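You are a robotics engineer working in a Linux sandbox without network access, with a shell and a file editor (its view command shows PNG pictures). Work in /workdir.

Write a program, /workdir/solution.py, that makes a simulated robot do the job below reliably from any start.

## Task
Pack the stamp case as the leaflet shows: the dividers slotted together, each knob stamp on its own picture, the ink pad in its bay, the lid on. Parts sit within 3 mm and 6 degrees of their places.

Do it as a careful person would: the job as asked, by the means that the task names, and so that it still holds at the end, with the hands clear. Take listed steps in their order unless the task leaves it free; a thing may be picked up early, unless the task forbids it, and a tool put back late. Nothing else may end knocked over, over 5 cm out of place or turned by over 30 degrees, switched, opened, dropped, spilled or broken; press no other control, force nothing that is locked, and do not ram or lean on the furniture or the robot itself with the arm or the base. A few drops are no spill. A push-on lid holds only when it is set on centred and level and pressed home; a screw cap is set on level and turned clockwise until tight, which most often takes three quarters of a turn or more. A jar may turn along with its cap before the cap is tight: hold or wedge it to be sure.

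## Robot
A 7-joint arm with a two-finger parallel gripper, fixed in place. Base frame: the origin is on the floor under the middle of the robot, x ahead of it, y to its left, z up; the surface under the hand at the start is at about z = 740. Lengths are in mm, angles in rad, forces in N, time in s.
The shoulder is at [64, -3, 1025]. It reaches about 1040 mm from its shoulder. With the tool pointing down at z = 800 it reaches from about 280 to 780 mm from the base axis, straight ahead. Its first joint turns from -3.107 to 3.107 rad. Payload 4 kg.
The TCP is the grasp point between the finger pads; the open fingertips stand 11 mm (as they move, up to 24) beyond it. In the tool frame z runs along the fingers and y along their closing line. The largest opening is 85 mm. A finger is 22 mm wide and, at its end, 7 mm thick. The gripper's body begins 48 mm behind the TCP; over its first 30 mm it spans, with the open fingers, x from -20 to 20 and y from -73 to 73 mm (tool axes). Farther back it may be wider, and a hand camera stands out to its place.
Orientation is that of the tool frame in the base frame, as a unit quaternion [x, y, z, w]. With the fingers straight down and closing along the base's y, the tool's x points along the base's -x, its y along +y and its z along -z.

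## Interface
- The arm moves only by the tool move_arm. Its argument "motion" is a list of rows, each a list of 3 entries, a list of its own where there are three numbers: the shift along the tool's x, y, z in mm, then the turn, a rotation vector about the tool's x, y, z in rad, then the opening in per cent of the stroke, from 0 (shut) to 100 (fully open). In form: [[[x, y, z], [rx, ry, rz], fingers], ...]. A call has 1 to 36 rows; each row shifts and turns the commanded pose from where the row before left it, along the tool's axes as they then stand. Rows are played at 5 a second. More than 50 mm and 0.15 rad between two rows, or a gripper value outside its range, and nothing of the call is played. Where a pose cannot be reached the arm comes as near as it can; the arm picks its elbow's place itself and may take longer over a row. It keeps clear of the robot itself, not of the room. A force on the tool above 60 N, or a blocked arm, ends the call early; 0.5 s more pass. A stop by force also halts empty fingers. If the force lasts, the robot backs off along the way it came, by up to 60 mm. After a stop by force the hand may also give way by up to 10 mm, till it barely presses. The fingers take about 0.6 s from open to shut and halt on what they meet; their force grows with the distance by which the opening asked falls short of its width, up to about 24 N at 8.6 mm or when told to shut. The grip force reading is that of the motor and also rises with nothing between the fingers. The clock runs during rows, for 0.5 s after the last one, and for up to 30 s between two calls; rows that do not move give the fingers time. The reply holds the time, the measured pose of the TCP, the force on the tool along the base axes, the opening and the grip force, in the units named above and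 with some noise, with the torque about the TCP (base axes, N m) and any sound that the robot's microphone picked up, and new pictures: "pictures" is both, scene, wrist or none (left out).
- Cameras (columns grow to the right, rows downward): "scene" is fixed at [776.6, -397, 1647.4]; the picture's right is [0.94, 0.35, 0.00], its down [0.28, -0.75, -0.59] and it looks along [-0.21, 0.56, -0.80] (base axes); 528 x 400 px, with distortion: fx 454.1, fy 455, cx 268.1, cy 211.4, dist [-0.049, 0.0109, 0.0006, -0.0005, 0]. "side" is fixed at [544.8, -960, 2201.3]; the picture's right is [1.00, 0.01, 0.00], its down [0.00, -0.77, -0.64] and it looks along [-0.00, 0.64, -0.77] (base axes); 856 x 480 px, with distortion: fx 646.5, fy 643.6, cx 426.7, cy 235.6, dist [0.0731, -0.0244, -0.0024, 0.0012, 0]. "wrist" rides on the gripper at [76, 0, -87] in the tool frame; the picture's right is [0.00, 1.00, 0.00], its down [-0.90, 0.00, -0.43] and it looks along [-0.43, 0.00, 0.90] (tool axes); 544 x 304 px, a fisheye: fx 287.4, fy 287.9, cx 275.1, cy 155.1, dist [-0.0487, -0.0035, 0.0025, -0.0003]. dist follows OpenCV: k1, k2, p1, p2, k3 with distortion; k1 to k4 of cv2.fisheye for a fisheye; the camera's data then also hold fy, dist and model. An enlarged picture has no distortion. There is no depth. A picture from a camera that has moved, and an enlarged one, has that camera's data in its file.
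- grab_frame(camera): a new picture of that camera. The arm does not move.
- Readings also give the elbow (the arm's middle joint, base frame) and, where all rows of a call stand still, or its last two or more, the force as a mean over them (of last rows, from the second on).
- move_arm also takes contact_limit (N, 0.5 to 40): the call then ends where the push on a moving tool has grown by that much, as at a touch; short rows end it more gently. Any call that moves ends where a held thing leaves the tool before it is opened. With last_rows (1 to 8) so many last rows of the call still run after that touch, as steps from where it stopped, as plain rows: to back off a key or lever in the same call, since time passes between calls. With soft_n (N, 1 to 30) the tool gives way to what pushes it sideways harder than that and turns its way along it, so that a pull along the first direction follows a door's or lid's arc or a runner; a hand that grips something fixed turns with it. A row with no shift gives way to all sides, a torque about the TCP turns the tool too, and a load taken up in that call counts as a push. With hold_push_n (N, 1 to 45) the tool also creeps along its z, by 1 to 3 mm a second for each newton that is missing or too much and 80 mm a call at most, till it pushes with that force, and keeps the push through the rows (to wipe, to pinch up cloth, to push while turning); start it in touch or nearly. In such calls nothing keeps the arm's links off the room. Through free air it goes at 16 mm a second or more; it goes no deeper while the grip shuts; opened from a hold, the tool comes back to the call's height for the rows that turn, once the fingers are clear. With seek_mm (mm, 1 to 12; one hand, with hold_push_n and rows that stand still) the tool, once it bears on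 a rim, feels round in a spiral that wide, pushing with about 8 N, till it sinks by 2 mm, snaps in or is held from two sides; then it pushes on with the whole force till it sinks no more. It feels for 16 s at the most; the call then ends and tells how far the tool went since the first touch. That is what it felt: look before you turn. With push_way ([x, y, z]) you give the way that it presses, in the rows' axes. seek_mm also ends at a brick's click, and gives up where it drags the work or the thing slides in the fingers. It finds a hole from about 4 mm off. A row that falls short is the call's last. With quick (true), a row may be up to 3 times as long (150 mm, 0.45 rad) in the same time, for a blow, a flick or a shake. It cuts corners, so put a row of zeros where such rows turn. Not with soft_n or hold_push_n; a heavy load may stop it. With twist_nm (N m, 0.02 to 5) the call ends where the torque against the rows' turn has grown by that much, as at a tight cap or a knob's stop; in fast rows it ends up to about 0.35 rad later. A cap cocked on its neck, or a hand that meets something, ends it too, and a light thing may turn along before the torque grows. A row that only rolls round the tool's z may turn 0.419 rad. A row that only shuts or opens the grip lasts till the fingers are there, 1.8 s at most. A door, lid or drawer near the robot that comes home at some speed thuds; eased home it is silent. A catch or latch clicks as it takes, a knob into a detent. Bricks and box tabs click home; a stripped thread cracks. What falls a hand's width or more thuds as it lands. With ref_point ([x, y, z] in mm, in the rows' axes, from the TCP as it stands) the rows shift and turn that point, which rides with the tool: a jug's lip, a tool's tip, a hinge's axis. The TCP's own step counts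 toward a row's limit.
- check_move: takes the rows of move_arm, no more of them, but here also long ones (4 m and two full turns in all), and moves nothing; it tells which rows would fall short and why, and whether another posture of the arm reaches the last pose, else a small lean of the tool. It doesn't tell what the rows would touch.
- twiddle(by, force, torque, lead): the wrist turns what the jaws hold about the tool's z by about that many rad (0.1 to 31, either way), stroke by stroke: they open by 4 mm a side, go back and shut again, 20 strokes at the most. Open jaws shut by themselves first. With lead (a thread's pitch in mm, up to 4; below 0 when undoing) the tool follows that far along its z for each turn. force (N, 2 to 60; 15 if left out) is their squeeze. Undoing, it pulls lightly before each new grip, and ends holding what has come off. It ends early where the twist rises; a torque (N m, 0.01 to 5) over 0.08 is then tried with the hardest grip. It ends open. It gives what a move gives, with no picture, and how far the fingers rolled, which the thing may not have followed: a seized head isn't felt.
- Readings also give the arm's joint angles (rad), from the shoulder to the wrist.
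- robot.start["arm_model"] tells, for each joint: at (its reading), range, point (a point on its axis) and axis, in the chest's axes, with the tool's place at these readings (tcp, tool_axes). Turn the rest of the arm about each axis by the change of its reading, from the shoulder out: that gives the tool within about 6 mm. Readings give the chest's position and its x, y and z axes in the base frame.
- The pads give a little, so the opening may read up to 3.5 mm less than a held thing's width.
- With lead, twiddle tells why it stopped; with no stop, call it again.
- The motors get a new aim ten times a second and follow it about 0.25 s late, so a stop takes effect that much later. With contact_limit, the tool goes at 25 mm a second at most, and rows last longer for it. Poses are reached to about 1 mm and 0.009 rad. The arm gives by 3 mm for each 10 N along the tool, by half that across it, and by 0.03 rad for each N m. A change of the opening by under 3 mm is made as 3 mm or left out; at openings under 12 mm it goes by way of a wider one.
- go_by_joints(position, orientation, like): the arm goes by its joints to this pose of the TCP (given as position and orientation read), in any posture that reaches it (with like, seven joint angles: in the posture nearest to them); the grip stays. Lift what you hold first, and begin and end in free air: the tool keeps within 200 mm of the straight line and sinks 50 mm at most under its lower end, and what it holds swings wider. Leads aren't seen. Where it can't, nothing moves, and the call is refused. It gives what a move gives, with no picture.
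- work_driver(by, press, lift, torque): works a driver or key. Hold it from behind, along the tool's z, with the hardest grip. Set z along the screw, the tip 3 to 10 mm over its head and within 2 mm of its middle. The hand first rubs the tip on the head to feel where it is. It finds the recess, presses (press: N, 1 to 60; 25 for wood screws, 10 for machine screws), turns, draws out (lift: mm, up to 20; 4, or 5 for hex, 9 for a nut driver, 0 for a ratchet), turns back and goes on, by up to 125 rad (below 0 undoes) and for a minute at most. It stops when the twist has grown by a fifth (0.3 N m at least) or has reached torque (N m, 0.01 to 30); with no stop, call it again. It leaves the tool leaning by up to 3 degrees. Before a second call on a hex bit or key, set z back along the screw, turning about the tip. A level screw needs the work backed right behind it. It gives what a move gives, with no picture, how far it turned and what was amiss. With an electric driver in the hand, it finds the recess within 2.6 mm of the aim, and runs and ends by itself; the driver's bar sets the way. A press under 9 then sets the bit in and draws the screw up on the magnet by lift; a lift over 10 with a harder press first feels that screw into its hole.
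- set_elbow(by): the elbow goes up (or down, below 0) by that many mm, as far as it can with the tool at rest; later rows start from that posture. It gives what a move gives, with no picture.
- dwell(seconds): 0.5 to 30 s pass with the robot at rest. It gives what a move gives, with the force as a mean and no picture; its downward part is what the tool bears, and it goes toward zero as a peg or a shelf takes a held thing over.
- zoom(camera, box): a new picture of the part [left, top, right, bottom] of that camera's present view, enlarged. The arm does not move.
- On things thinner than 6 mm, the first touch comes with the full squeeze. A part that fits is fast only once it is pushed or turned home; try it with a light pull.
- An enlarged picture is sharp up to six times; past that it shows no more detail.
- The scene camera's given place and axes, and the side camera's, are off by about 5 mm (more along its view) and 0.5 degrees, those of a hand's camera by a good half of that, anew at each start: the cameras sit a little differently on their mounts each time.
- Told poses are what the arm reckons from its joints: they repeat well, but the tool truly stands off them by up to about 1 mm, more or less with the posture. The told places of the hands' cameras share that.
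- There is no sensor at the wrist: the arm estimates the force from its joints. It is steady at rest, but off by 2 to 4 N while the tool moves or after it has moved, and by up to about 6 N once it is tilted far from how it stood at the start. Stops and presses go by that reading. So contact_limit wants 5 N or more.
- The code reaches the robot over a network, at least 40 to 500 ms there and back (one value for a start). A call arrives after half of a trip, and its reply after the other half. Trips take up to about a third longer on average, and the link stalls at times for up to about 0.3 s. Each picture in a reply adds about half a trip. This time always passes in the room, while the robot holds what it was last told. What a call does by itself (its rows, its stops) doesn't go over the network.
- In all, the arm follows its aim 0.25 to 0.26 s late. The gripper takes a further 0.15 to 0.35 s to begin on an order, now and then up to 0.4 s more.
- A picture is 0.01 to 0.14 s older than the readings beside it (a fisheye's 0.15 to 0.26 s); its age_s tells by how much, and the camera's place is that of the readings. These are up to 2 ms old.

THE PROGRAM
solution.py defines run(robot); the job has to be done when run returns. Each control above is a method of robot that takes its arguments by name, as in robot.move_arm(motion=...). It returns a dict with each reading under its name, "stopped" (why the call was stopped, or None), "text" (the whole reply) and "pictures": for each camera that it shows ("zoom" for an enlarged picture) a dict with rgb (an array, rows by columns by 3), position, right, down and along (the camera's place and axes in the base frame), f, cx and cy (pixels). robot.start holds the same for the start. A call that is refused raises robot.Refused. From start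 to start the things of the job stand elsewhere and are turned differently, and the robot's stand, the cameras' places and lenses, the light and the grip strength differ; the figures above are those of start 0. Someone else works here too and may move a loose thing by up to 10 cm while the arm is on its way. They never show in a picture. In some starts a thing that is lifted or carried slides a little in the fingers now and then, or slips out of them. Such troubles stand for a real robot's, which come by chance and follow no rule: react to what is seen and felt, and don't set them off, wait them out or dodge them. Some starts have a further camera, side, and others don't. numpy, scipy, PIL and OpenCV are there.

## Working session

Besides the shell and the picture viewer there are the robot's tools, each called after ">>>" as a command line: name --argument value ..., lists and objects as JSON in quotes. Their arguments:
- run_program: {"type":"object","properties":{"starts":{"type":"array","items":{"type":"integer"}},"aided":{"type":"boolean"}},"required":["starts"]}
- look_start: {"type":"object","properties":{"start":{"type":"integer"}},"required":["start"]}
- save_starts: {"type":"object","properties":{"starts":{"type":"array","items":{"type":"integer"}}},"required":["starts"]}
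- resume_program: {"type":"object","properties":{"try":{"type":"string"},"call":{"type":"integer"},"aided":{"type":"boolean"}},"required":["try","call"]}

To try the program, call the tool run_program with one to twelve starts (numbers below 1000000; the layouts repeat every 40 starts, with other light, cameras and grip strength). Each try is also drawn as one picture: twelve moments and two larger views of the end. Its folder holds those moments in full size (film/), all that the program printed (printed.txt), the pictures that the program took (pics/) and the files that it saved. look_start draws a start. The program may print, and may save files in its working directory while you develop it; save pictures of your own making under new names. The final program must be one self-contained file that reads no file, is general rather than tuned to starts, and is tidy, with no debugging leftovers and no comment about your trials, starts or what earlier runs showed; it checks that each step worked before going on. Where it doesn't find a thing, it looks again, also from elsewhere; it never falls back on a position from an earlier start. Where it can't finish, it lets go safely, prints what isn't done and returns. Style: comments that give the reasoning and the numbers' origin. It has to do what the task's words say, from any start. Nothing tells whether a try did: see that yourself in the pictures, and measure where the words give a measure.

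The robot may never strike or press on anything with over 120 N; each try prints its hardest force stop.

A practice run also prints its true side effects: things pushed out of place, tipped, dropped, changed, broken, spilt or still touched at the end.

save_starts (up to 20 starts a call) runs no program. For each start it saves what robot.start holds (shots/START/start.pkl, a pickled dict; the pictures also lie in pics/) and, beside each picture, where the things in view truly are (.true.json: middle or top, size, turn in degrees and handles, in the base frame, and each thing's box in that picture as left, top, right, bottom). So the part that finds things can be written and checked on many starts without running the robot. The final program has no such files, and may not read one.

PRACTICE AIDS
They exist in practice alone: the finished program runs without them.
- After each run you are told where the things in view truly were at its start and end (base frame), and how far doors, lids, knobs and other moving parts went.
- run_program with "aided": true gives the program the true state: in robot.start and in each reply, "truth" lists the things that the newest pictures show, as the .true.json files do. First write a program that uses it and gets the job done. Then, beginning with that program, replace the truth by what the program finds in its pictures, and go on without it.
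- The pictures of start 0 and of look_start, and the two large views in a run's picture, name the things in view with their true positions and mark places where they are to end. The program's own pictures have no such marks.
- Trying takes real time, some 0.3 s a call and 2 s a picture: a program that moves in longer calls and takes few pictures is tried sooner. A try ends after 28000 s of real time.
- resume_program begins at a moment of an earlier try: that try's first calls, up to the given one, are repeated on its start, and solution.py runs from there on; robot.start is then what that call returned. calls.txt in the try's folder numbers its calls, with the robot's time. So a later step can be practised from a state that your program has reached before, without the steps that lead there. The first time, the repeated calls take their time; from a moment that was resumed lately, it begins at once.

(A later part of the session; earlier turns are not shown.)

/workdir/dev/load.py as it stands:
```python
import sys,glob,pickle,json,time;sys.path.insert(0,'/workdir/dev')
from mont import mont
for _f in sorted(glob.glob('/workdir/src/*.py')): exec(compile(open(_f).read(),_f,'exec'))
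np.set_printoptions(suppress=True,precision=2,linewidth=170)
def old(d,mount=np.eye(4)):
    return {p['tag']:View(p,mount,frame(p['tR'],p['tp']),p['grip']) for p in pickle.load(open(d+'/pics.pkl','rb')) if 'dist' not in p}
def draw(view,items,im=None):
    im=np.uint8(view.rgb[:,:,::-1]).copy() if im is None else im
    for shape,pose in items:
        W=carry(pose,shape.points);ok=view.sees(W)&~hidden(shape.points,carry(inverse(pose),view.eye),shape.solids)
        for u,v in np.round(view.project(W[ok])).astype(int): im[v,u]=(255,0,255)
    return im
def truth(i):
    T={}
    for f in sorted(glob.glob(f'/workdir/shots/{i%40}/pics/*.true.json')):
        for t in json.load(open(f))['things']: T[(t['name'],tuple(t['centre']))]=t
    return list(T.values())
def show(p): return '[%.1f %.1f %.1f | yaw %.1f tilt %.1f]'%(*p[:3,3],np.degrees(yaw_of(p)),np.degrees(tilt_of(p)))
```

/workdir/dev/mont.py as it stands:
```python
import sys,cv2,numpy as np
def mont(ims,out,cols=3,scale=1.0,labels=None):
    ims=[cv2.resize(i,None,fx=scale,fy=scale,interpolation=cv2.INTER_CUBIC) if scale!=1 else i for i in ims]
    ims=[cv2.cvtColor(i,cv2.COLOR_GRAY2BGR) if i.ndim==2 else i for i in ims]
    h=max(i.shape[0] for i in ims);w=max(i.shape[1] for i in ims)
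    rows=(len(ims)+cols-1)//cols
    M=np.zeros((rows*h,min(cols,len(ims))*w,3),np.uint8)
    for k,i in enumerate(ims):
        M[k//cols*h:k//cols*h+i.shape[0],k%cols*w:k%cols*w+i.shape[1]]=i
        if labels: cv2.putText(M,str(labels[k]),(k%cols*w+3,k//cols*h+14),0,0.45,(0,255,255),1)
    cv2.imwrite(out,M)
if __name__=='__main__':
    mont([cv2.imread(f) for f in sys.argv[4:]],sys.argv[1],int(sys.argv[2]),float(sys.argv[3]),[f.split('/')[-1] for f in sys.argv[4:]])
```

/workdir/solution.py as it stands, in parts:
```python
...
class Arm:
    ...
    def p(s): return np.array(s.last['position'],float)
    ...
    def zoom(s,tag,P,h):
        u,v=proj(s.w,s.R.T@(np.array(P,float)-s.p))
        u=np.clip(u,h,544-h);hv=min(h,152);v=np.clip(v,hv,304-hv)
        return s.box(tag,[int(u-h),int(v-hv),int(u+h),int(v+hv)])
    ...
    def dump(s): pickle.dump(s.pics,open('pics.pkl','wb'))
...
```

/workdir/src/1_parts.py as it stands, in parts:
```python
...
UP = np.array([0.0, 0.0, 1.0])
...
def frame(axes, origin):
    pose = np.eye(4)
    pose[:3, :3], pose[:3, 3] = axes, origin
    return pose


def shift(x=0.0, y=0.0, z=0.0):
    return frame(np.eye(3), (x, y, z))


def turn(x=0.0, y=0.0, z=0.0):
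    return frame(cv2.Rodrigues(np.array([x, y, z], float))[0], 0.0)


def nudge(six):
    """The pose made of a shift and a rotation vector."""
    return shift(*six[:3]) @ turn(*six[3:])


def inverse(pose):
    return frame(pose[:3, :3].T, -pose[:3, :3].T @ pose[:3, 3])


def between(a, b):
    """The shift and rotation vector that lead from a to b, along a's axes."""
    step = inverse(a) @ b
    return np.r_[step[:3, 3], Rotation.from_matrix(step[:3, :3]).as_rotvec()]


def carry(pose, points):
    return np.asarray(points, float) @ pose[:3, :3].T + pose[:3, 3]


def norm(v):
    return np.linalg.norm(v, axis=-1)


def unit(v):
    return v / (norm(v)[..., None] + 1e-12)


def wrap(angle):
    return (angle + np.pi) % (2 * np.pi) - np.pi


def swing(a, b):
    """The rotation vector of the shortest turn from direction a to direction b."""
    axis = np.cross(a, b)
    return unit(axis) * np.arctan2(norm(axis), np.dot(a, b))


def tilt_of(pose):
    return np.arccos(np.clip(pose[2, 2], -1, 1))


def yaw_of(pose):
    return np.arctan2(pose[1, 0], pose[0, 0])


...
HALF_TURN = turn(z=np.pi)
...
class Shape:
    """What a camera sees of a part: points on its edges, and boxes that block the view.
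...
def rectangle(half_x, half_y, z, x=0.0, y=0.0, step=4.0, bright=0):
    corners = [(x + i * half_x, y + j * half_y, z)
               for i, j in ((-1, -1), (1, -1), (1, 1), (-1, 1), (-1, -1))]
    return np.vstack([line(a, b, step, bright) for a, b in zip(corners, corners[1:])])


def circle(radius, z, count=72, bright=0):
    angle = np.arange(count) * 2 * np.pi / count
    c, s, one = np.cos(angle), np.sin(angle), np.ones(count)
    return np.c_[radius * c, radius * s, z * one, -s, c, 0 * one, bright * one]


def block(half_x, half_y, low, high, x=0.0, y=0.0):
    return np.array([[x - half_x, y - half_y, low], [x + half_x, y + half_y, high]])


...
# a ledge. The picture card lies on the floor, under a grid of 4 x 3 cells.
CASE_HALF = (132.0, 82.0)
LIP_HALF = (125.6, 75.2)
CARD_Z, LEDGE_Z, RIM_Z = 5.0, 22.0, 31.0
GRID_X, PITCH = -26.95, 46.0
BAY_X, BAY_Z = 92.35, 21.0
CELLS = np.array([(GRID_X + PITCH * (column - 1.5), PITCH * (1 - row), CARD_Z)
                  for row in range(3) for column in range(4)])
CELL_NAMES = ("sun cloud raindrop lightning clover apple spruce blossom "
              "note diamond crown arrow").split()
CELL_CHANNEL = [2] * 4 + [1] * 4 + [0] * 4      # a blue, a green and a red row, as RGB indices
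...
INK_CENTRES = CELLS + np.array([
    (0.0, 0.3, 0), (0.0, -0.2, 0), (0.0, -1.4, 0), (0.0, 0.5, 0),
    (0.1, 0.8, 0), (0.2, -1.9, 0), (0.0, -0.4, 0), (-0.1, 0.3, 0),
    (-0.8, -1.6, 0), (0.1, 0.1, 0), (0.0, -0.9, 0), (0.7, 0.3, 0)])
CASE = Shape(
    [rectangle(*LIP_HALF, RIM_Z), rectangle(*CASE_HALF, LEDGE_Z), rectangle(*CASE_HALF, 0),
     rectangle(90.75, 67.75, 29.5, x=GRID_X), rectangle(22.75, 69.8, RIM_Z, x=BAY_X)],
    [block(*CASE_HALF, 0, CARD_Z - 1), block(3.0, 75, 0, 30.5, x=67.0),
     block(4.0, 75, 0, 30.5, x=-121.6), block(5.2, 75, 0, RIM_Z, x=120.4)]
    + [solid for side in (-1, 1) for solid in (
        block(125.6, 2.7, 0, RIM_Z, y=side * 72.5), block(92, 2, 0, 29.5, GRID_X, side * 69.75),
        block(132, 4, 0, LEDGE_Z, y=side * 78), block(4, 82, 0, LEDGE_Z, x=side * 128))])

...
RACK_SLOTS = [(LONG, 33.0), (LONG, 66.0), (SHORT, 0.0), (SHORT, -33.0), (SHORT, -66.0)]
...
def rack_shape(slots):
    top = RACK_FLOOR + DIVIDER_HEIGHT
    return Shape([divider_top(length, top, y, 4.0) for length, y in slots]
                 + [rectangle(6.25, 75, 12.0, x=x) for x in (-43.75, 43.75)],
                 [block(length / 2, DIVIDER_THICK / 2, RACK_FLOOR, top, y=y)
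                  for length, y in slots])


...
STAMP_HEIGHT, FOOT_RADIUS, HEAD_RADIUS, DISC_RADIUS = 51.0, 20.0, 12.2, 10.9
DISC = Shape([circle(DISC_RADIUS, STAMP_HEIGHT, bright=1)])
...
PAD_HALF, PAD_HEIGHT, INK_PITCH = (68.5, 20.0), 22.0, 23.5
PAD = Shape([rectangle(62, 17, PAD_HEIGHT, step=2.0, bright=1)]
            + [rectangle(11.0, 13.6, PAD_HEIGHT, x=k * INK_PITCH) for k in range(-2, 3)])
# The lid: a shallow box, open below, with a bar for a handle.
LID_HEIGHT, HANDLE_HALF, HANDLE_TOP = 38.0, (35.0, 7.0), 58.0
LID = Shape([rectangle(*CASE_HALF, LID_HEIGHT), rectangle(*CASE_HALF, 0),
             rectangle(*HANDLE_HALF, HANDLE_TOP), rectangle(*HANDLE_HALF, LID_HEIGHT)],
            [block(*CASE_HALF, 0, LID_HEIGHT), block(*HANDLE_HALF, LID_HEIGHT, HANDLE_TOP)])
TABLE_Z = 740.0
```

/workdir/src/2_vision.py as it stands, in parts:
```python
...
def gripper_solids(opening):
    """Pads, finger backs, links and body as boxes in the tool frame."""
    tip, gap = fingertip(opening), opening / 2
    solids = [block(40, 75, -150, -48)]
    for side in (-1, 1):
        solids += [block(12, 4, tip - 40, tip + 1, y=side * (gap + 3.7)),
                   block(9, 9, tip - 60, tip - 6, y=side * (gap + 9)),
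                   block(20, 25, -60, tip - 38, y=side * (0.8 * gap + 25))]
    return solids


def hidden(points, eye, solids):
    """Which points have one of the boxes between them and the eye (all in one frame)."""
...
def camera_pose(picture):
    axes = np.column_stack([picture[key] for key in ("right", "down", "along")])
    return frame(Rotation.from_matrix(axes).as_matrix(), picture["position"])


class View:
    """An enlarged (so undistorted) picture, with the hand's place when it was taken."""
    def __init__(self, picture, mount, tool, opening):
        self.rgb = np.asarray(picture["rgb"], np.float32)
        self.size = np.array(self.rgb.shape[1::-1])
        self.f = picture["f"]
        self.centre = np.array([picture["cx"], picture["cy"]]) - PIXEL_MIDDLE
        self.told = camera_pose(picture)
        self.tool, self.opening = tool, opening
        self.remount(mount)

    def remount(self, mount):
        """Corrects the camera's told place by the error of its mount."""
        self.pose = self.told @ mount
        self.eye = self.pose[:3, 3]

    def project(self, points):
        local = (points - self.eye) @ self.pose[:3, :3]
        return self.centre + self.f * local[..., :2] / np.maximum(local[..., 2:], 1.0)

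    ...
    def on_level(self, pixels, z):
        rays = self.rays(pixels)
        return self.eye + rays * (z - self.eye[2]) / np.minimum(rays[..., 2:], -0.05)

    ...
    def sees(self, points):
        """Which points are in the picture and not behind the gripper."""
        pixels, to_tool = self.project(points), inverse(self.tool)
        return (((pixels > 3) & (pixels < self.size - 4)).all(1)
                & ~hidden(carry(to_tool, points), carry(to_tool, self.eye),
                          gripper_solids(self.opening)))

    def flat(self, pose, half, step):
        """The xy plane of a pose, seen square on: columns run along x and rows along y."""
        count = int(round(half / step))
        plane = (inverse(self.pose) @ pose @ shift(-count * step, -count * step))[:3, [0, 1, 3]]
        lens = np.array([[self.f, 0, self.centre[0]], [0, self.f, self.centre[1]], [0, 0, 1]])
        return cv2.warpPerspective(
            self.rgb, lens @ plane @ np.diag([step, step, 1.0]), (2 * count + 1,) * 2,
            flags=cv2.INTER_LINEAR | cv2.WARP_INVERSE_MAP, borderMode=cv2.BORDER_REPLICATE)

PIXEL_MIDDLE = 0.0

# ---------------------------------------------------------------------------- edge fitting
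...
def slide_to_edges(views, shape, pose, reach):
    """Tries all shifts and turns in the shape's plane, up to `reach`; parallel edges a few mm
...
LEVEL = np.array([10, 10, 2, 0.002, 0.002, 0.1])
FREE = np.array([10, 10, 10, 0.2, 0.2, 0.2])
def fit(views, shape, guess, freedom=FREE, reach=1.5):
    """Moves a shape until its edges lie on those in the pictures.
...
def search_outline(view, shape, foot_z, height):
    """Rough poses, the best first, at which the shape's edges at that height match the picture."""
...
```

View /workdir/v/a.jpg

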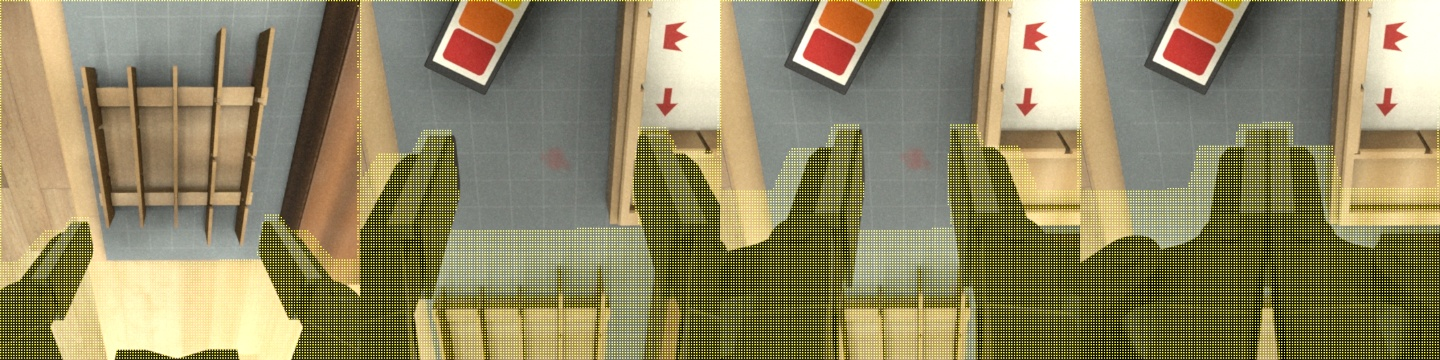

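```bash
cd /workdir; cat > dev/sub.py <<'E'
def sub(f,*pairs):
    f='/workdir/src/'+f;s=open(f).read()
    for a,b in zip(pairs[::2],pairs[1::2]):
        assert s.count(a)==1,(s.count(a),a)
        s=s.replace(a,b)
    open(f,'w').write(s)
E
python3 - <<'E'
exec(open('/workdir/dev/sub.py').read())
sub('1_parts.py','(132.0, 82.0)','(131.7, 81.75)','(125.6, 75.2)\n','(125.4, 75.3)\n','rectangle(90.75, 67.75, 29.5','rectangle(90.65, 67.55, 29.5','rectangle(22.75, 69.8,','rectangle(22.75, 70.5,',
 'block(5.2, 75, 0, RIM_Z, x=120.4)','block(5.1, 75, 0, RIM_Z, x=120.25)','block(4.0, 75, 0, 30.5, x=-121.6)','block(3.3, 75, 0, RIM_Z, x=-122.1)','block(3.0, 75, 0, 30.5, x=67.0)','block(2.4, 75, 0, RIM_Z, x=67.2)',
 'block(125.6, 2.7, 0, RIM_Z, y=side * 72.5)','block(125.4, 2.4, 0, RIM_Z, y=side * 72.9)','block(132, 4, 0, LEDGE_Z, y=side * 78), block(4, 82, 0, LEDGE_Z, x=side * 128)','block(131, 4, 0, LEDGE_Z, y=side * 77.7), block(4, 81, 0, LEDGE_Z, x=side * 127.7)',
 '38.0, (35.0, 7.0), 58.0','40.0, (35.0, 6.9), 58.6')
sub('2_vision.py','[block(40, 75, -150, -48)]','[block(20, 40, -80, -48), block(40, 40, -150, -70)]',
 'block(9, 9, tip - 60, tip - 6, y=side * (gap + 9))','block(8, 7, tip - 60, tip - 3, y=side * (gap + 7))',
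 'block(20, 25, -60, tip - 38, y=side * (0.8 * gap + 25))','block(18, 23, -60, tip - 42, y=side * (0.8 * gap + 25))',
 ' - PIXEL_MIDDLE','','PIXEL_MIDDLE = 0.0\n','',
 'cv2.INTER_LINEAR | cv2.WARP_INVERSE_MAP, borderMode=cv2.BORDER_REPLICATE)','cv2.INTER_LINEAR | cv2.WARP_INVERSE_MAP)')
E
cat >> src/2_vision.py <<'E'
def search(views, shape, foot_z, height, check=None):
    """The best match of a shape in any of the pictures, or None.

    `check(view, pose)` may turn a match down (None) or put it the right way round.
    """
    rough = sorted(((merit, view, pose) for view in views
                    for merit, pose in search_outline(view, shape, foot_z, height)[:4]),
                   key=lambda item: -item[0])
    best, best_merit = None, 0.3
    for merit, view, pose in rough[:12]:
        pose, share = fit([view], shape, slide_to_edges([view], shape, pose, 3), LEVEL, reach=2.5)
        if merit * share > best_merit:
            pose = check(view, pose) if check else pose
            if pose is not None:
                best, best_merit = pose, merit * share
    return best


def purity(colours):
    """For red, green and blue: the log of that channel over the stronger of the other two."""
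    logs = np.log(colours + 6.0)
    return logs - np.maximum(np.roll(logs, 1, -1), np.roll(logs, 2, -1))


def check_pad(view, pose):
    """The pad has blue ink at one end, green beside it and red at the other end."""
    for way_round in (pose, pose @ HALF_TURN):
        inks = carry(way_round, [(k * INK_PITCH, 0, PAD_HEIGHT) for k in (2, -1, -2)])
        if np.diag(purity(view.colours(inks))).min() > 0.1:
            return way_round
    return None


def check_lid(view, pose):
    """The lid is plain reddish wood, darker than its handle; the case has the same outline."""
    spots = carry(pose, [(0, 0, HANDLE_TOP)] + [(x, y, LID_HEIGHT) for x in range(-100, 101, 25)
                                               for y in (-55, -30, 30, 55)])
    seen, colours = view.sees(spots), view.colours(spots)
    if not seen[0] or seen.sum() < 10:
        return None
    top = colours[seen][1:]
    darker = np.median(top[:, 1]) < 0.9 * colours[0, 1]
    return pose if darker and np.percentile(purity(top)[:, 0], 20) > 0.1 else None


def check_case(view, pose):
    """The card in the case is paler, in blue above all, than the wood of the bay."""
    card = carry(pose, CELLS + [14, 14, 0])
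    bay = carry(pose, [(BAY_X, y, BAY_Z) for y in range(-50, 51, 10)])
    blue = [np.median(c[:, 2] / (c[:, 0] + 1)) for c in map(view.colours, (card, bay))]
    return pose if blue[0] > 1.12 * blue[1] else None


# ---------------------------------------------------------------------------- the card

INK_STEP, INK_HALF = 0.15, 15.0     # a printed picture is under 28 mm wide


def card_ink(view, case, cell):
    """Where a cell of the card is printed (a mask), or None if it isn't all in sight."""
    around = CELLS[cell] + circle(13, 0, 12)[:, :3]
    if (not view.sees(carry(case, around)).all()
            or hidden(around, carry(inverse(case), view.eye), CASE.solids).any()):
        return None
    image = cv2.GaussianBlur(view.flat(case @ shift(*CELLS[cell]), INK_HALF, INK_STEP), (0, 0), 1)
    image = image / np.percentile(image, 70, axis=(0, 1))
    channel = CELL_CHANNEL[cell]
    tint = image[..., channel] - np.delete(image, channel, 2).max(2)
    count, labels, stats, centres = cv2.connectedComponentsWithStats(
        np.uint8(tint > 0.5 * np.percentile(tint, 93)))
    border = np.r_[0, labels[[0, -1]].ravel(), labels[:, [0, -1]].ravel()]
    mask = ~np.isin(labels, border)
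    return mask if 0.06 < mask.mean() < 0.5 and tint[mask].mean() > 0.06 else None


def calibrate(views, cases):
    """The error of the camera's mount and the case's pose, from the card seen from many sides.

    `cases` holds the case's rough pose in each view. Also returns the mean misfit in mm.
    """
    sightings = []
    for view, case in zip(views, cases):
        for cell in range(len(CELLS)):
            mask = card_ink(view, case, cell)
            if mask is not None:
                row, column = np.array(ndimage.center_of_mass(mask)) * INK_STEP - INK_HALF
                pixel = view.project(carry(case, CELLS[cell] + [column, row, 0]))
                sightings.append((view, cell, pixel))

    def misfit(x):
        for view in views:
            view.remount(nudge(x[:6]))
        centres = carry(cases[0] @ nudge(x[6:]), INK_CENTRES)
        errors = [(view.project(centres[cell]) - pixel) * norm(centres[cell] - view.eye) / view.f
                  for view, cell, pixel in sightings]
        # The mount is off by some 3 mm and 0.005 rad; a sighting by some 0.3 mm.
        return np.concatenate(errors + [0.3 * x[:3] / 3, 0.3 * x[3:6] / 0.005])

    x = least_squares(misfit, np.zeros(12), loss="soft_l1", f_scale=0.3, x_scale="jac").x
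    errors = norm(misfit(x)[:-6].reshape(-1, 2))
    DEV['cal'] = (sightings, misfit(x)[:-6].reshape(-1, 2))  #DEV
    return nudge(x[:6]), cases[0] @ nudge(x[6:]), errors.mean() if len(errors) > 30 else np.inf


def outline(coverage, scale, spacing):
    """Edge points round a printed picture, about its middle, with the paper on their left."""
    edges = []
    rise = np.dstack([cv2.Sobel(coverage, -1, *order, ksize=5) for order in ((1, 0), (0, 1))]) / 128
    for contour in cv2.findContours(np.uint8(coverage > 0.5), cv2.RETR_LIST,
                                    cv2.CHAIN_APPROX_NONE)[0]:
        for column, row in contour[::int(spacing / INK_STEP), 0]:
            inward = rise[row, column]
            back = (coverage[row, column] - 0.5) * inward / max(inward @ inward, 0.01)
            x, y = (np.array([column, row]) - back) * INK_STEP - INK_HALF
            edges.append([scale * x, scale * y, 0, *unit(np.array([-inward[1], inward[0]])), 0, 1])
    return np.array(edges)


def moved(edges, offset):
    return edges + np.r_[offset, 0, 0, 0, 0]


class Card:
    """The twelve pictures as read from the case's floor, to be matched with the stamps' tops."""

    STAMP_SCALE = 0.7       # a stamp's picture over the card's

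    def __init__(self, views, case):
        self.outlines, self.stamps, self.spectra = [], [], []
        for cell in range(len(CELLS)):
            masks = [m for m in (card_ink(view, case, cell) for view in views) if m is not None]
            if not masks:
                raise Failure(f"the card's {CELL_NAMES[cell]} wasn't seen")
            coverage = cv2.GaussianBlur(np.float32(np.mean(masks, 0)), (0, 0), 1.5)
            self.outlines.append(moved(outline(coverage, 1.0, 3.0), CELLS[cell]))
            self.stamps.append(Shape([DISC.edges, moved(outline(coverage, self.STAMP_SCALE, 0.75),
                                                        STAMP_HEIGHT * UP)]))
            self.spectra.append(self.spectrum(coverage))
        paper = np.vstack([view.colours(carry(case, CELLS[4:7] + [PITCH / 2, 0, 0]))
                           for view in views])
        self.white = np.median(paper / paper.mean(1, keepdims=True), 0)

    @staticmethod
    def spectrum(ink):
        """Rings of the picture, transformed so that one product compares all turns at once."""
        middle = INK_HALF / INK_STEP
        rings = cv2.warpPolar(cv2.GaussianBlur(ink, (0, 0), 1.5), (45, 360), (middle, middle),
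                              0.93 * middle, cv2.INTER_LINEAR)
        area = np.arange(45) + 0.5
        rings = (rings - np.average(rings.mean(0), weights=area)) * np.sqrt(area)
        return np.fft.rfft(rings / (np.linalg.norm(rings) + 1e-9), axis=0)

    def match(self, view, stamp):
        """The correlation, cell and turn of the picture that is most like the stamp's."""
        scale = self.STAMP_SCALE
        image = view.flat(stamp @ shift(z=STAMP_HEIGHT), INK_HALF * scale, INK_STEP * scale)
        spectrum = self.spectrum(-image.min(2))
        likeness = np.array([np.fft.irfft((spectrum * own.conj()).sum(1)) for own in self.spectra])
        cell, degrees = np.unravel_index(likeness.argmax(), likeness.shape)
        return likeness.max(), cell, np.radians(degrees)


# ---------------------------------------------------------------------------- the stamps

def spot_stamps(views, white):
    """Standing stamps in distant pictures: (middle of the top, colour channel) for each."""
    z, half = TABLE_Z + STAMP_HEIGHT + 5, 420
    ring = circle(DISC_RADIUS, 0, 24)[:, :2]
    sightings = []
    for view in views:
        plane = shift(*view.on_level(view.size / 2, z))
        image = view.flat(plane, half, 1.0) / np.float32(white)
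        pale = np.log(cv2.GaussianBlur(image.min(2), (0, 0), 0.8) + 20)
        dx, dy = cv2.Sobel(pale, -1, 1, 0) / 8, cv2.Sobel(pale, -1, 0, 1) / 8
        merit = np.zeros_like(pale)
        for x, y in ring:       # a white disc gets darker outward all round its rim
            fall = np.clip(-(dx * x + dy * y) / DISC_RADIUS / 0.08, -1, 1)
            merit += np.roll(fall, (-round(y), -round(x)), (0, 1)) / len(ring)
        for row, column in np.argwhere((merit > 0.6) & (merit == ndimage.maximum_filter(merit, 15))):
            top = carry(plane, [column - half, row - half, 0])
            knob = top + np.vstack([circle(r, depth, 16)[:, :3] for r, depth in
                                    ((2, 0), (5, 0), (11.6, 0), (12, -6), (6, -25))])
            votes = (purity(view.colours(knob) / white) > [0.45, 0.15, 0.2]).sum(0)
            if view.sees(top[None])[0]:
                sightings.append((top, votes))
    stamps = []
    while sightings:
        # Only what truly is at a stamp's height falls on the same spot from two places.
        same = [norm(top - sightings[0][0]) < 9 for top, _ in sightings]
        tops, votes = zip(*itertools.compress(sightings, same))
        if len(tops) > 1 and np.max(votes) > 8:
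            stamps.append((np.mean(tops, 0), int(np.sum(votes, 0).argmax())))
        sightings = [item for item, taken in zip(sightings, same) if not taken]
    return stamps


def find_discs(view):
    """Stamp poses for the white ellipses in a close picture; each could lean either of two ways."""
    pale = cv2.GaussianBlur(view.rgb.min(2), (0, 0), 1.0)
    found = []
    for level in np.percentile(pale, 99.7) * np.array([0.6, 0.45, 0.75, 0.3, 0.9]):
        for contour in cv2.findContours(np.uint8(pale > level), cv2.RETR_LIST,
                                        cv2.CHAIN_APPROX_NONE)[0]:
            if len(contour) < 60:
                continue
            rays = view.rays(contour[:, 0])
            facing = shift(*view.eye) @ turn(*swing(UP, -unit(rays.mean(0))))
            local = rays @ facing[:3, :3]
            flat = np.float32(-1000 * local[:, :2] / local[:, 2:])
            middle, (narrow, wide), degrees = cv2.fitEllipse(flat)
            axes = turn(z=np.radians(degrees))
            radii = norm((flat - middle) @ axes[:2, :2] / [narrow / 2 + 1e-6, wide / 2 + 1e-6])
            if radii.std() > 0.025 or narrow < 0.3 * wide:
                continue
            top = facing @ shift(*np.array([*middle, -1000]) * 2 * DISC_RADIUS / wide) @ axes
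            if all(norm(unit(top[:3, 3] - view.eye) - way) > 0.01 for way, _ in found):
                found += [(unit(top[:3, 3] - view.eye),
                           top @ turn(y=side * np.arccos(narrow / wide)) @ shift(z=-STAMP_HEIGHT))
                          for side in (-1, 1)]
    return [pose for _, pose in found]


def top_of(stamp):
    return carry(stamp, STAMP_HEIGHT * UP)


def fit_top(views, shape, stamp, freedom=FREE, reach=0.6):
    """Fits a stamp by its disc. It is turned about the disc, so that a tilt doesn't shift it."""
    lowered = Shape([moved(shape.edges, -STAMP_HEIGHT * UP)])
    top, share = fit(views, lowered, stamp @ shift(z=STAMP_HEIGHT), freedom, reach)
    return top @ shift(z=-STAMP_HEIGHT), share


def read_stamps(view, card):
    """The stamps whose pictures can be read in a close picture, as {cell: pose}."""
    found = {}
    for pose in find_discs(view):
        pose, _ = fit_top([view], DISC, pose)
        likeness, cell, angle = card.match(view, pose)
        if likeness < 0.75:
            continue
        pose, share = fit_top([view], card.stamps[cell], pose @ turn(z=angle))
        # Of the two ways that an ellipse may lean, the right one has the knob's colour under it.
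        knob = np.vstack([circle(r, z, 12)[:, :3] for r, z in ((10, 40), (5, 32), (5, 22))])
        coloured = np.mean(purity(view.colours(carry(pose, knob)) / card.white)
                           [:, CELL_CHANNEL[cell]] > (0.45, 0.15, 0.2)[CELL_CHANNEL[cell]])
        merit = likeness + share + coloured
        log('   disc', CELL_NAMES[cell], np.round([likeness, share, coloured], 2), show(pose))  #DEV
        if share > 0.6 and merit > found.get(cell, (0, None))[0]:
            found[cell] = merit, pose
    return {cell: pose for cell, (_, pose) in found.items()}


E
cat > src/3_arm.py <<'E'
# ---------------------------------------------------------------------------- the arm

class Failure(Exception):
    """A step didn't work; the text says how."""


class Dropped(Failure):
    """The held part has left the fingers."""


# From robot.start["arm_model"]: the shoulder, upper arm, forearm, and wrist to TCP.
SHOULDER = np.array([60.0, 0.0, 1025.0])
UPPER_ARM, FOREARM, HAND = 420.8, 314.4, 309.5
STROKE = 85.0
FINGERS_DOWN = turn(x=np.pi)
SKYLINE = 815.0     # 8 mm over the tallest loose things: packed stamps and the lid's handle


def posture(tool):
    """With the elbow up: spare reach in mm, the wrist's bend and the hand's roll."""
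    way = carry(tool, -HAND * UP) - SHOULDER
    distance = norm(way)
    at_wrist = np.arccos(np.clip((FOREARM ** 2 + distance ** 2 - UPPER_ARM ** 2)
                                 / (2 * FOREARM * distance), -1, 1))
    forearm = carry(turn(*at_wrist * unit(np.cross(UP, way))), unit(way))
    hinge = swing(forearm, tool[:3, 2])
    roll = np.arctan2(hinge @ tool[:3, 0], -hinge @ tool[:3, 1])
    return UPPER_ARM + FOREARM - distance, norm(hinge), roll


def in_reach(tool):
    """Keeps a margin to the straight and the folded arm, and to the wrist's limits of 2.04, 3.05."""
    spare, bend, roll = posture(tool)
    return 10 < spare < 450 and 0.15 < bend < 1.92 and abs(roll) < 2.75


def to_polar(tool):
    """Bearing, radius and height of the TCP, the hand's yaw from the bearing, and its lean."""
    x, y, _ = tool[:3, 3] - SHOULDER
    bearing = np.arctan2(y, x)
    facing = turn(z=-bearing) @ tool
    lean = swing(-UP, facing[:3, 2])
    roll = posture(tool)[2]
    yaw = roll + wrap(yaw_of(turn(*-lean) @ facing) - roll)
    return np.array([bearing, np.hypot(x, y), tool[2, 3], yaw, lean[0], lean[1]])


def from_polar(bearing, radius, z, yaw, lean_x, lean_y):
    return (shift(*SHOULDER[:2]) @ turn(z=bearing) @ shift(radius, 0, z) @ turn(lean_x, lean_y)
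            @ turn(z=yaw) @ FINGERS_DOWN)


def raised(pose, by):
    return shift(z=by) @ pose


class Arm:
    """Moves to absolute poses and takes pictures with the hand camera."""

    def __init__(self, robot):
        self.robot, self.reply = robot, robot.start
        self.aim = self.pose            # rows count from the commanded pose, not the measured one
        self.opening = STROKE
        self.mount = np.eye(4)
        self.lens = robot.start["pictures"]["wrist"]
        self.camera = inverse(self.pose) @ camera_pose(self.lens)

    @property
    def pose(self):
        return frame(Rotation.from_quat(self.reply["orientation"]).as_matrix(),
                     self.reply["position"])

    @property
    def width(self):
        return self.reply["grip_width"]

    @property
    def force(self):
        return np.array(self.reply["contact_force"])

    def play(self, poses, **options):
        """Runs through the poses, one row each. Returns why it was stopped, or None."""
        for first in range(0, len(poses), 36):
            batch = poses[first:first + 36]
            steps = [between(a, b) for a, b in zip([self.aim] + batch, batch)]
            self.reply = self.robot.move_arm(
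                motion=[[s[:3].tolist(), s[3:].tolist(), 100 * self.opening / STROKE]
                        for s in steps], **options)
            self.aim = batch[-1]
            if self.reply["stopped"]:
                log('   STOP', self.reply["stopped"], show(self.pose), self.force, self.width)  #DEV
                self.aim = self.pose
                return self.reply["stopped"]
        return None

    def straight(self, goal, step=15.0, **options):
        """A straight move, at most `step` mm and a matching turn to a row."""
        start, way = self.aim, between(self.aim, goal)
        count = int(max(norm(way[:3]) / step, norm(way[3:]) / min(0.012 * step, 0.14))) + 1
        return self.play([start @ nudge(way * (k + 1) / count) for k in range(count)], **options)

    def arc(self, goal, step=45.0):
        """A move round the base that starts and ends gently. The hand turns the way that keeps
        its last joint off the limits."""
        start, end = to_polar(self.aim), to_polar(goal)
        for count in itertools.count(1):
            shares = 0.5 - 0.5 * np.cos(np.linspace(0, np.pi, count + 1))
            poses = [from_polar(*(start + (end - start) * share)) for share in shares]
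            steps = np.array([between(a, b) for a, b in zip(poses, poses[1:])])
            if norm(steps[:, :3]).max() < step and norm(steps[:, 3:]).max() < 0.145:
                break
        stopped = self.play(poses[1:] + [goal])
        miss = between(goal, self.pose)
        if stopped or norm(miss[:3]) > 6 or norm(miss[3:]) > 0.05:
            log('   arc miss', miss, self.reply['joint angles'])  #DEV
            self.aim = self.pose
            raise Failure(f"the arm didn't get there ({stopped or 'out of reach'})")

    def settle(self, goal, tolerance=0.4, lever=60.0):
        """Trims the aim until the tool is on the goal sideways and in yaw. The joints stick by
        about 0.5 mm and 0.005 rad, but their readings are good to a fifth of that."""
        for _ in range(8):
            pose = self.pose
            slip = (goal[:3, 3] - pose[:3, 3]) * [1, 1, 0.5]
            twist = (pose[:3, :3] @ between(pose, goal)[3:]) * [0.4, 0.4, 1]
            if max(norm(slip), lever * norm(twist)) < tolerance:
                break
            self.play([frame(turn(*0.6 * twist)[:3, :3] @ self.aim[:3, :3],
                             self.aim[:3, 3] + 0.7 * slip)])
        log('   settle', _, slip, twist * 1000)  #DEV

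    def grip(self, opening):
        self.opening = float(np.clip(opening, 0, STROKE))
        self.play([self.aim] * 2)

    def raise_elbow(self):
        """Turning the hand swings the elbow out, which would use up the wrist's bend."""
        if abs(self.reply["joint angles"][2]) > 0.6:
            self.reply = self.robot.set_elbow(by=300)
            log('   elbow', self.reply["joint angles"], between(self.aim, self.pose))  #DEV

    def look(self, points=None):
        """An enlarged picture that holds the points; without any, one of 80 degrees across."""
        height, width = self.lens["rgb"].shape[:2]
        middle = np.array([self.lens["cx"], self.lens["cy"]])
        low, high = np.array([middle[0] - 172, 0]), np.array([middle[0] + 172, height])
        if points is not None:
            local = carry(inverse(self.pose @ self.camera @ self.mount), points)
            angle = np.arctan2(norm(local[:, :2]), local[:, 2])
            radius = self.lens["f"] * angle * (1 + self.lens["dist"][0] * angle ** 2)
            pixels = middle + unit(local[:, :2]) * radius[:, None]
            # The fisheye's far rim would stretch the picture until nothing is left of its middle.
            low = np.clip(pixels.min(0), [width / 2 - 185, 0], [width / 2 + 140, height - 45])
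            high = np.clip(pixels.max(0), low + 45, [width / 2 + 185, height])
        reply = self.robot.zoom(camera="wrist", box=[int(v) for v in (*low, *high)])
        return View(reply["pictures"]["zoom"], self.mount, self.pose, self.width)

    def viewpoint(self, target, distance, yaw=0.0, lean=0.0):
        """A tool pose that shows the target clear of the fingers. `yaw` counts from the camera
        facing the robot; the hand leans outward as far as it has to for its reach."""
        x, y, _ = target - SHOULDER
        sight = self.camera[:3, 3] + distance * np.array([-np.sin(0.25), 0, np.cos(0.25)])
        for outward in np.arange(lean, 1.2, 0.05):
            tool = from_polar(np.arctan2(y, x), np.hypot(x, y), target[2], yaw, 0, -outward)
            tool = tool @ shift(*-sight)
            tool = raised(tool, max(0.0, SKYLINE + 35 + 40 * np.sin(outward) - tool[2, 3]))
            if in_reach(tool):
                return tool
        raise Failure("there is no place to look from")


E
cat > src/4_job.py <<'E'
# ---------------------------------------------------------------------------- the job

def around(point, radius):
    return point + circle(radius, 0, 12)[:, :3]


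class Job:
    def __init__(self, robot):
        self.arm = Arm(robot)
        scene = robot.start["pictures"]["scene"]
        x, y, _ = (scene["position"] - SHOULDER
                   + scene["along"] * (TABLE_Z - scene["position"][2]) / scene["along"][2])
        self.bearing = np.arctan2(y, x)

    def survey(self):
        arm = self.arm
        bearings = self.bearing + 0.27 * np.arange(-3, 4)
        if to_polar(arm.aim)[0] > self.bearing:
            bearings = bearings[::-1]
        views = []
        for bearing in bearings:
            arm.arc(from_polar(bearing, 590, 1060, 0, 0, -0.5))
            views.append(arm.look())
        return views

    def prepare(self):
        arm = self.arm
        survey = self.survey()
        case = search(survey, CASE, TABLE_Z + 5, RIM_Z, check_case)
        log('case', show(case))
        views, cases = [], []
        for yaw, distance, lean in ((0, 330, 0.1), (-1.2, 230, 0), (-2.3, 260, 0), (-0.6, 200, 0), (0, 220, 0.55),
                                    (0.6, 200, 0), (1.3, 300, 0.3), (2.3, 230, 0)):
            arm.arc(arm.viewpoint(carry(case, (GRID_X, 0, CARD_Z)), distance, yaw, lean))
            view = arm.look(carry(case, rectangle(100, 75, 20, GRID_X)[:, :3]))
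            seen, share = fit([view], CASE, slide_to_edges([view], CASE, case, 12), LEVEL * [1, 1, 3, 1, 1, 1], reach=2.5)
            log(show(seen), share, arm.reply['joint angles'], np.array(posture(arm.pose)))
            views.append(view)
            cases.append(seen)
        arm.mount, self.case, misfit = calibrate(views, cases)
        log('cal', between(np.eye(4), arm.mount) * [1, 1, 1, 1e3, 1e3, 1e3], show(self.case), misfit, len(DEV['cal'][0]))
        self.card = Card(views, self.case)
        for view in survey:
            view.remount(arm.mount)
        z = self.case[2, 3]
        rack = search(survey, rack_shape(RACK_SLOTS), z, 30)
        pad = search(survey, PAD, z, PAD_HEIGHT, check_pad)
        lid = search(survey, LID, z, LID_HEIGHT, check_lid)
        log('rack', show(rack), 'pad', show(pad), 'lid', show(lid), self.card.white)
        stamps = spot_stamps(survey, self.card.white)
        log(len(stamps), np.bincount([c for _, c in stamps]))
        arm.raise_elbow()
        for top, channel in stamps:
            for yaw in (0.8, -0.8):
                arm.arc(arm.viewpoint(top, 150, yaw))
                log(top, channel)
                read_stamps(arm.look(around(top, 32)), self.card)


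def run(robot):
    Job(robot).prepare()
E
cat > dev/hooks.py <<'E'

import pickle as _pk, traceback as _tb
np.set_printoptions(suppress=True,precision=2,linewidth=200)
DEV={};_views=[];_log=[]
def show(p): return None if p is None else '[%.1f %.1f %.1f | yaw %.1f tilt %.1f]'%(*p[:3,3],np.degrees(yaw_of(p)),np.degrees(tilt_of(p)))
def log(*a):
    with open('log.txt','a') as f: print('c%d v%d'%(DEV.get('n',0),len(_views)-1),*[round(x,2) if isinstance(x,float) else x for x in a],file=f)
_vi=View.__init__
def _init(s,picture,mount,tool,opening):
    _views.append((dict(picture,rgb=cv2.imencode('.jpg',picture['rgb'],[1,97,cv2.IMWRITE_JPEG_SAMPLING_FACTOR,cv2.IMWRITE_JPEG_SAMPLING_FACTOR_444])[1]),mount,tool,opening));_vi(s,picture,mount,tool,opening)
View.__init__=_init
class _Count:
    def __init__(s,r): s._r=r
    def __getattr__(s,k):
        f=getattr(s._r,k)
        if k in('start','Refused'): return f
        def g(**kw):
            DEV['n']=DEV.get('n',0)+1;r=f(**kw)
            if r.get('truth'): DEV['truth']=r['truth']
            for l in r['text'].split('\n'):
                if 'sound' in l or 'heard' in l: log('   SOUND',l)
            return r
        return g
_run=run
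def run(robot):
    try: _run(_Count(robot))
    except Exception: log(_tb.format_exc());print(_tb.format_exc()[-600:])
    _pk.dump(_views,open('views.pkl','wb'));_pk.dump(DEV.get('keep'),open('keep.pkl','wb'))
E
cat > dev/build.sh <<'E'
#!/bin/bash
cd /workdir
if [ "$1" = dev ]; then cat src/*.py dev/hooks.py $2 > solution.py; else cat src/*.py | grep -v '#DEV$' > solution.py; fi
python3 -m py_compile solution.py && wc -l solution.py
E
cat >> dev/load.py <<'E'
DEV={}
def log(*a):
    if DEV.get('verbose'): print(*a)
def views(d):
    return [View(dict(p,rgb=cv2.imdecode(p['rgb'],1)),m,t,o) for p,m,t,o in pickle.load(open(d+'/views.pkl','rb'))]
E
chmod +x dev/build.sh; dev/build.sh dev; df -h /workdir | tail -1; cat > /tmp/h.py <<'E'
exec(open('/workdir/dev/load.py').read())
for d in sorted(glob.glob('runs/007*')):
    V=list(old(d).values());t=time.time()
    print(d,*[show(p) if p is not None else None for p in (search(V,sh,745,h,c) for sh,h,c in ((CASE,RIM_Z,check_case),(rack_shape(RACK_SLOTS),30,None),(PAD,22,check_pad),(LID,40,check_lid)))])
    s=spot_stamps(V,np.ones(3));print(len(s),np.bincount([c for _,c in s]),time.time()-t)
E
python3 /tmp/h.py
```

```text
944 solution.py
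/dev/vda        252G  1.7G   80G   3% /
runs/007_start16 [635.8 373.8 745.5 | yaw -45.1 tilt 0.0] [730.4 69.3 744.7 | yaw -45.0 tilt 0.0] [547.7 245.2 746.4 | yaw -34.7 tilt 0.0] [967.1 170.1 742.9 | yaw 115.1 tilt 0.0]
9 [4 3 2] 22.70864748954773
runs/007_start19 [622.4 273.1 744.2 | yaw 43.9 tilt 0.0] [708.7 -42.1 747.2 | yaw -44.8 tilt 0.0] [493.5 149.8 747.1 | yaw 131.0 tilt 0.0] [876.8 61.0 749.3 | yaw 131.3 tilt 0.0]
8 [2 3 3] 21.1392719745636
runs/007_start2 [527.5 340.2 744.2 | yaw -45.5 tilt 0.0] [622.7 36.0 743.4 | yaw -45.5 tilt 0.0] [418.0 218.0 745.6 | yaw 130.4 tilt 0.0] [766.9 163.4 741.9 | yaw 134.4 tilt 0.0]
9 [2 4 3] 20.85465955734253
runs/007_start37 [631.7 379.9 746.6 | yaw -45.4 tilt 0.0] [725.9 71.4 746.0 | yaw -45.4 tilt 0.0] [535.1 255.0 746.4 | yaw -43.1 tilt 0.0] [871.4 201.8 746.6 | yaw 134.7 tilt 0.0]
11 [4 4 3] 21.203126192092896
runs/007_start5 [671.2 -172.2 743.6 | yaw -89.2 tilt 0.0] [525.5 -459.5 743.9 | yaw -89.2 tilt 0.0] [506.6 -185.0 744.9 | yaw 86.8 tilt 0.0] [720.7 -466.1 741.2 | yaw 90.7 tilt 0.1]
11 [4 4 3] 20.518590927124023
runs/007_start7 [611.4 330.2 740.8 | yaw 127.3 tilt 0.0] [635.1 32.2 742.9 | yaw -45.1 tilt 0.0] [446.6 208.8 745.4 | yaw -11.9 tilt 0.0] [857.4 145.1 743.1 | yaw 30.4 tilt 0.0]
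10 [4 3 3] 20.96640634536743
```

>>> run_program --starts '[3]'

```text
start 3: the program ran to its end; ended at 43 s after 22 calls; force stops 0; side effects: none; picture: runs/008_start3/film.png
truly, at the start (base frame, mm): stamp case middle [631.0, 237.0, 762.0], turned -45.0 degrees; long divider middle [751.0, -52.0, 764.0], turned -45.0 degrees; long divider middle [775.0, -29.0, 764.0], turned -45.0 degrees; short divider middle [681.0, -122.0, 764.0], turned -45.0 degrees; short divider middle [704.0, -99.0, 764.0], turned -45.0 degrees; short divider middle [728.0, -75.0, 764.0], turned -45.0 degrees; sun knob stamp middle [275.0, 510.0, 769.0], turned -55.0 degrees; cloud knob stamp middle [366.0, 322.0, 772.0], turned -130.0 degrees; raindrop knob stamp middle [272.0, 399.0, 772.0], turned 135.0 degrees; lightning knob stamp middle [524.0, 484.0, 772.0], turned -129.0 degrees; clover knob stamp middle [463.0, 535.0, 772.0], turned 17.0 degrees; apple knob stamp middle [456.0, 322.0, 772.0], turned -36.0 degrees; spruce knob stamp middle [447.0, 423.0, 772.0], turned -111.0 degrees; blossom knob stamp middle [400.0, 260.0, 772.0], turned -55.0 degrees; note knob stamp middle [346.0, 579.0, 769.0], turned 145.0 degrees; diamond knob stamp middle [364.0, 411.0, 772.0], turned 163.0 degrees
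truly, at the end (base frame, mm): stamp case middle [631.0, 237.0, 762.0], turned -45.0 degrees; long divider middle [751.0, -52.0, 764.0], turned -45.0 degrees; long divider middle [775.0, -29.0, 764.0], turned -45.0 degrees; short divider middle [681.0, -122.0, 764.0], turned -45.0 degrees; short divider middle [704.0, -99.0, 764.0], turned -45.0 degrees; short divider middle [728.0, -75.0, 764.0], turned -45.0 degrees; sun knob stamp middle [275.0, 510.0, 769.0], turned -55.0 degrees; cloud knob stamp middle [366.0, 322.0, 772.0], turned -130.0 degrees; raindrop knob stamp middle [272.0, 399.0, 772.0], turned 135.0 degrees; lightning knob stamp middle [524.0, 484.0, 772.0], turned -129.0 degrees; clover knob stamp middle [463.0, 535.0, 772.0], turned 17.0 degrees; apple knob stamp middle [456.0, 322.0, 772.0], turned -36.0 degrees; spruce knob stamp middle [447.0, 423.0, 772.0], turned -111.0 degrees; blossom knob stamp middle [400.0, 260.0, 772.0], turned -55.0 degrees; note knob stamp middle [346.0, 579.0, 769.0], turned 145.0 degrees; diamond knob stamp middle [364.0, 411.0, 772.0], turned 163.0 degrees
Traceback (most recent call last):
  File "solution.py", line 942, in run
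    try: _run(_Count(robot))
         ~~~~^^^^^^^^^^^^^^^
  File "solution.py", line 916, in run
    Job(robot).prepare()
    ~~~~~~~~~~~~~~~~~~^^
  File "solution.py", line 889, in prepare
    arm.arc(arm.viewpoint(carry(case, (GRID_X, 0, CARD_Z)), distance, yaw, lean))
            ~~~~~~~~~~~~~^^^^^^^^^^^^^^^^^^^^^^^^^^^^^^^^^^^^^^^^^^^^^^^^^^^^^^^
  File "solution.py", line 853, in viewpoint
    raise Failure("there is no place to look from")
<run_path>.Failure: there is no place to look from
```

```bash
cd /workdir; head -50 $(ls -d runs/* | tail -1)/log.txt; du -sh runs
```

```text
c14 v6 case [633.8 242.2 746.0 | yaw -45.6 tilt 0.0]
c16 v7 [631.3 240.8 743.6 | yaw -45.6 tilt 0.0] 0.93 [0.656, 0.681, 0.445, 1.136, -0.3, 1.283, 0.199] [110.61   1.25   0.01]
c18 v8 [638.1 237.4 748.4 | yaw -45.6 tilt 0.0] 0.83 [0.768, 0.895, 0.677, 1.122, -0.538, 1.286, -0.897] [106.54   1.2   -1.23]
c20 v9 [634.2 235.5 743.7 | yaw -45.6 tilt 0.0] 0.77 [0.805, 0.956, 0.904, 0.998, -0.703, 1.456, -1.932] [83.49  1.32 -2.31]
c22 v10 [628.1 244.8 743.6 | yaw -45.6 tilt 0.0] 0.79 [0.714, 0.867, 0.52, 1.22, -0.428, 1.161, -0.34] [126.51   1.1   -0.62]
c22 v10 Traceback (most recent call last):
  File "solution.py", line 942, in run
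    try: _run(_Count(robot))
         ~~~~^^^^^^^^^^^^^^^
  File "solution.py", line 916, in run
    Job(robot).prepare()
    ~~~~~~~~~~~~~~~~~~^^
  File "solution.py", line 889, in prepare
    arm.arc(arm.viewpoint(carry(case, (GRID_X, 0, CARD_Z)), distance, yaw, lean))
            ~~~~~~~~~~~~~^^^^^^^^^^^^^^^^^^^^^^^^^^^^^^^^^^^^^^^^^^^^^^^^^^^^^^^
  File "solution.py", line 853, in viewpoint
    raise Failure("there is no place to look from")
<run_path>.Failure: there is no place to look from

239M	runs
```

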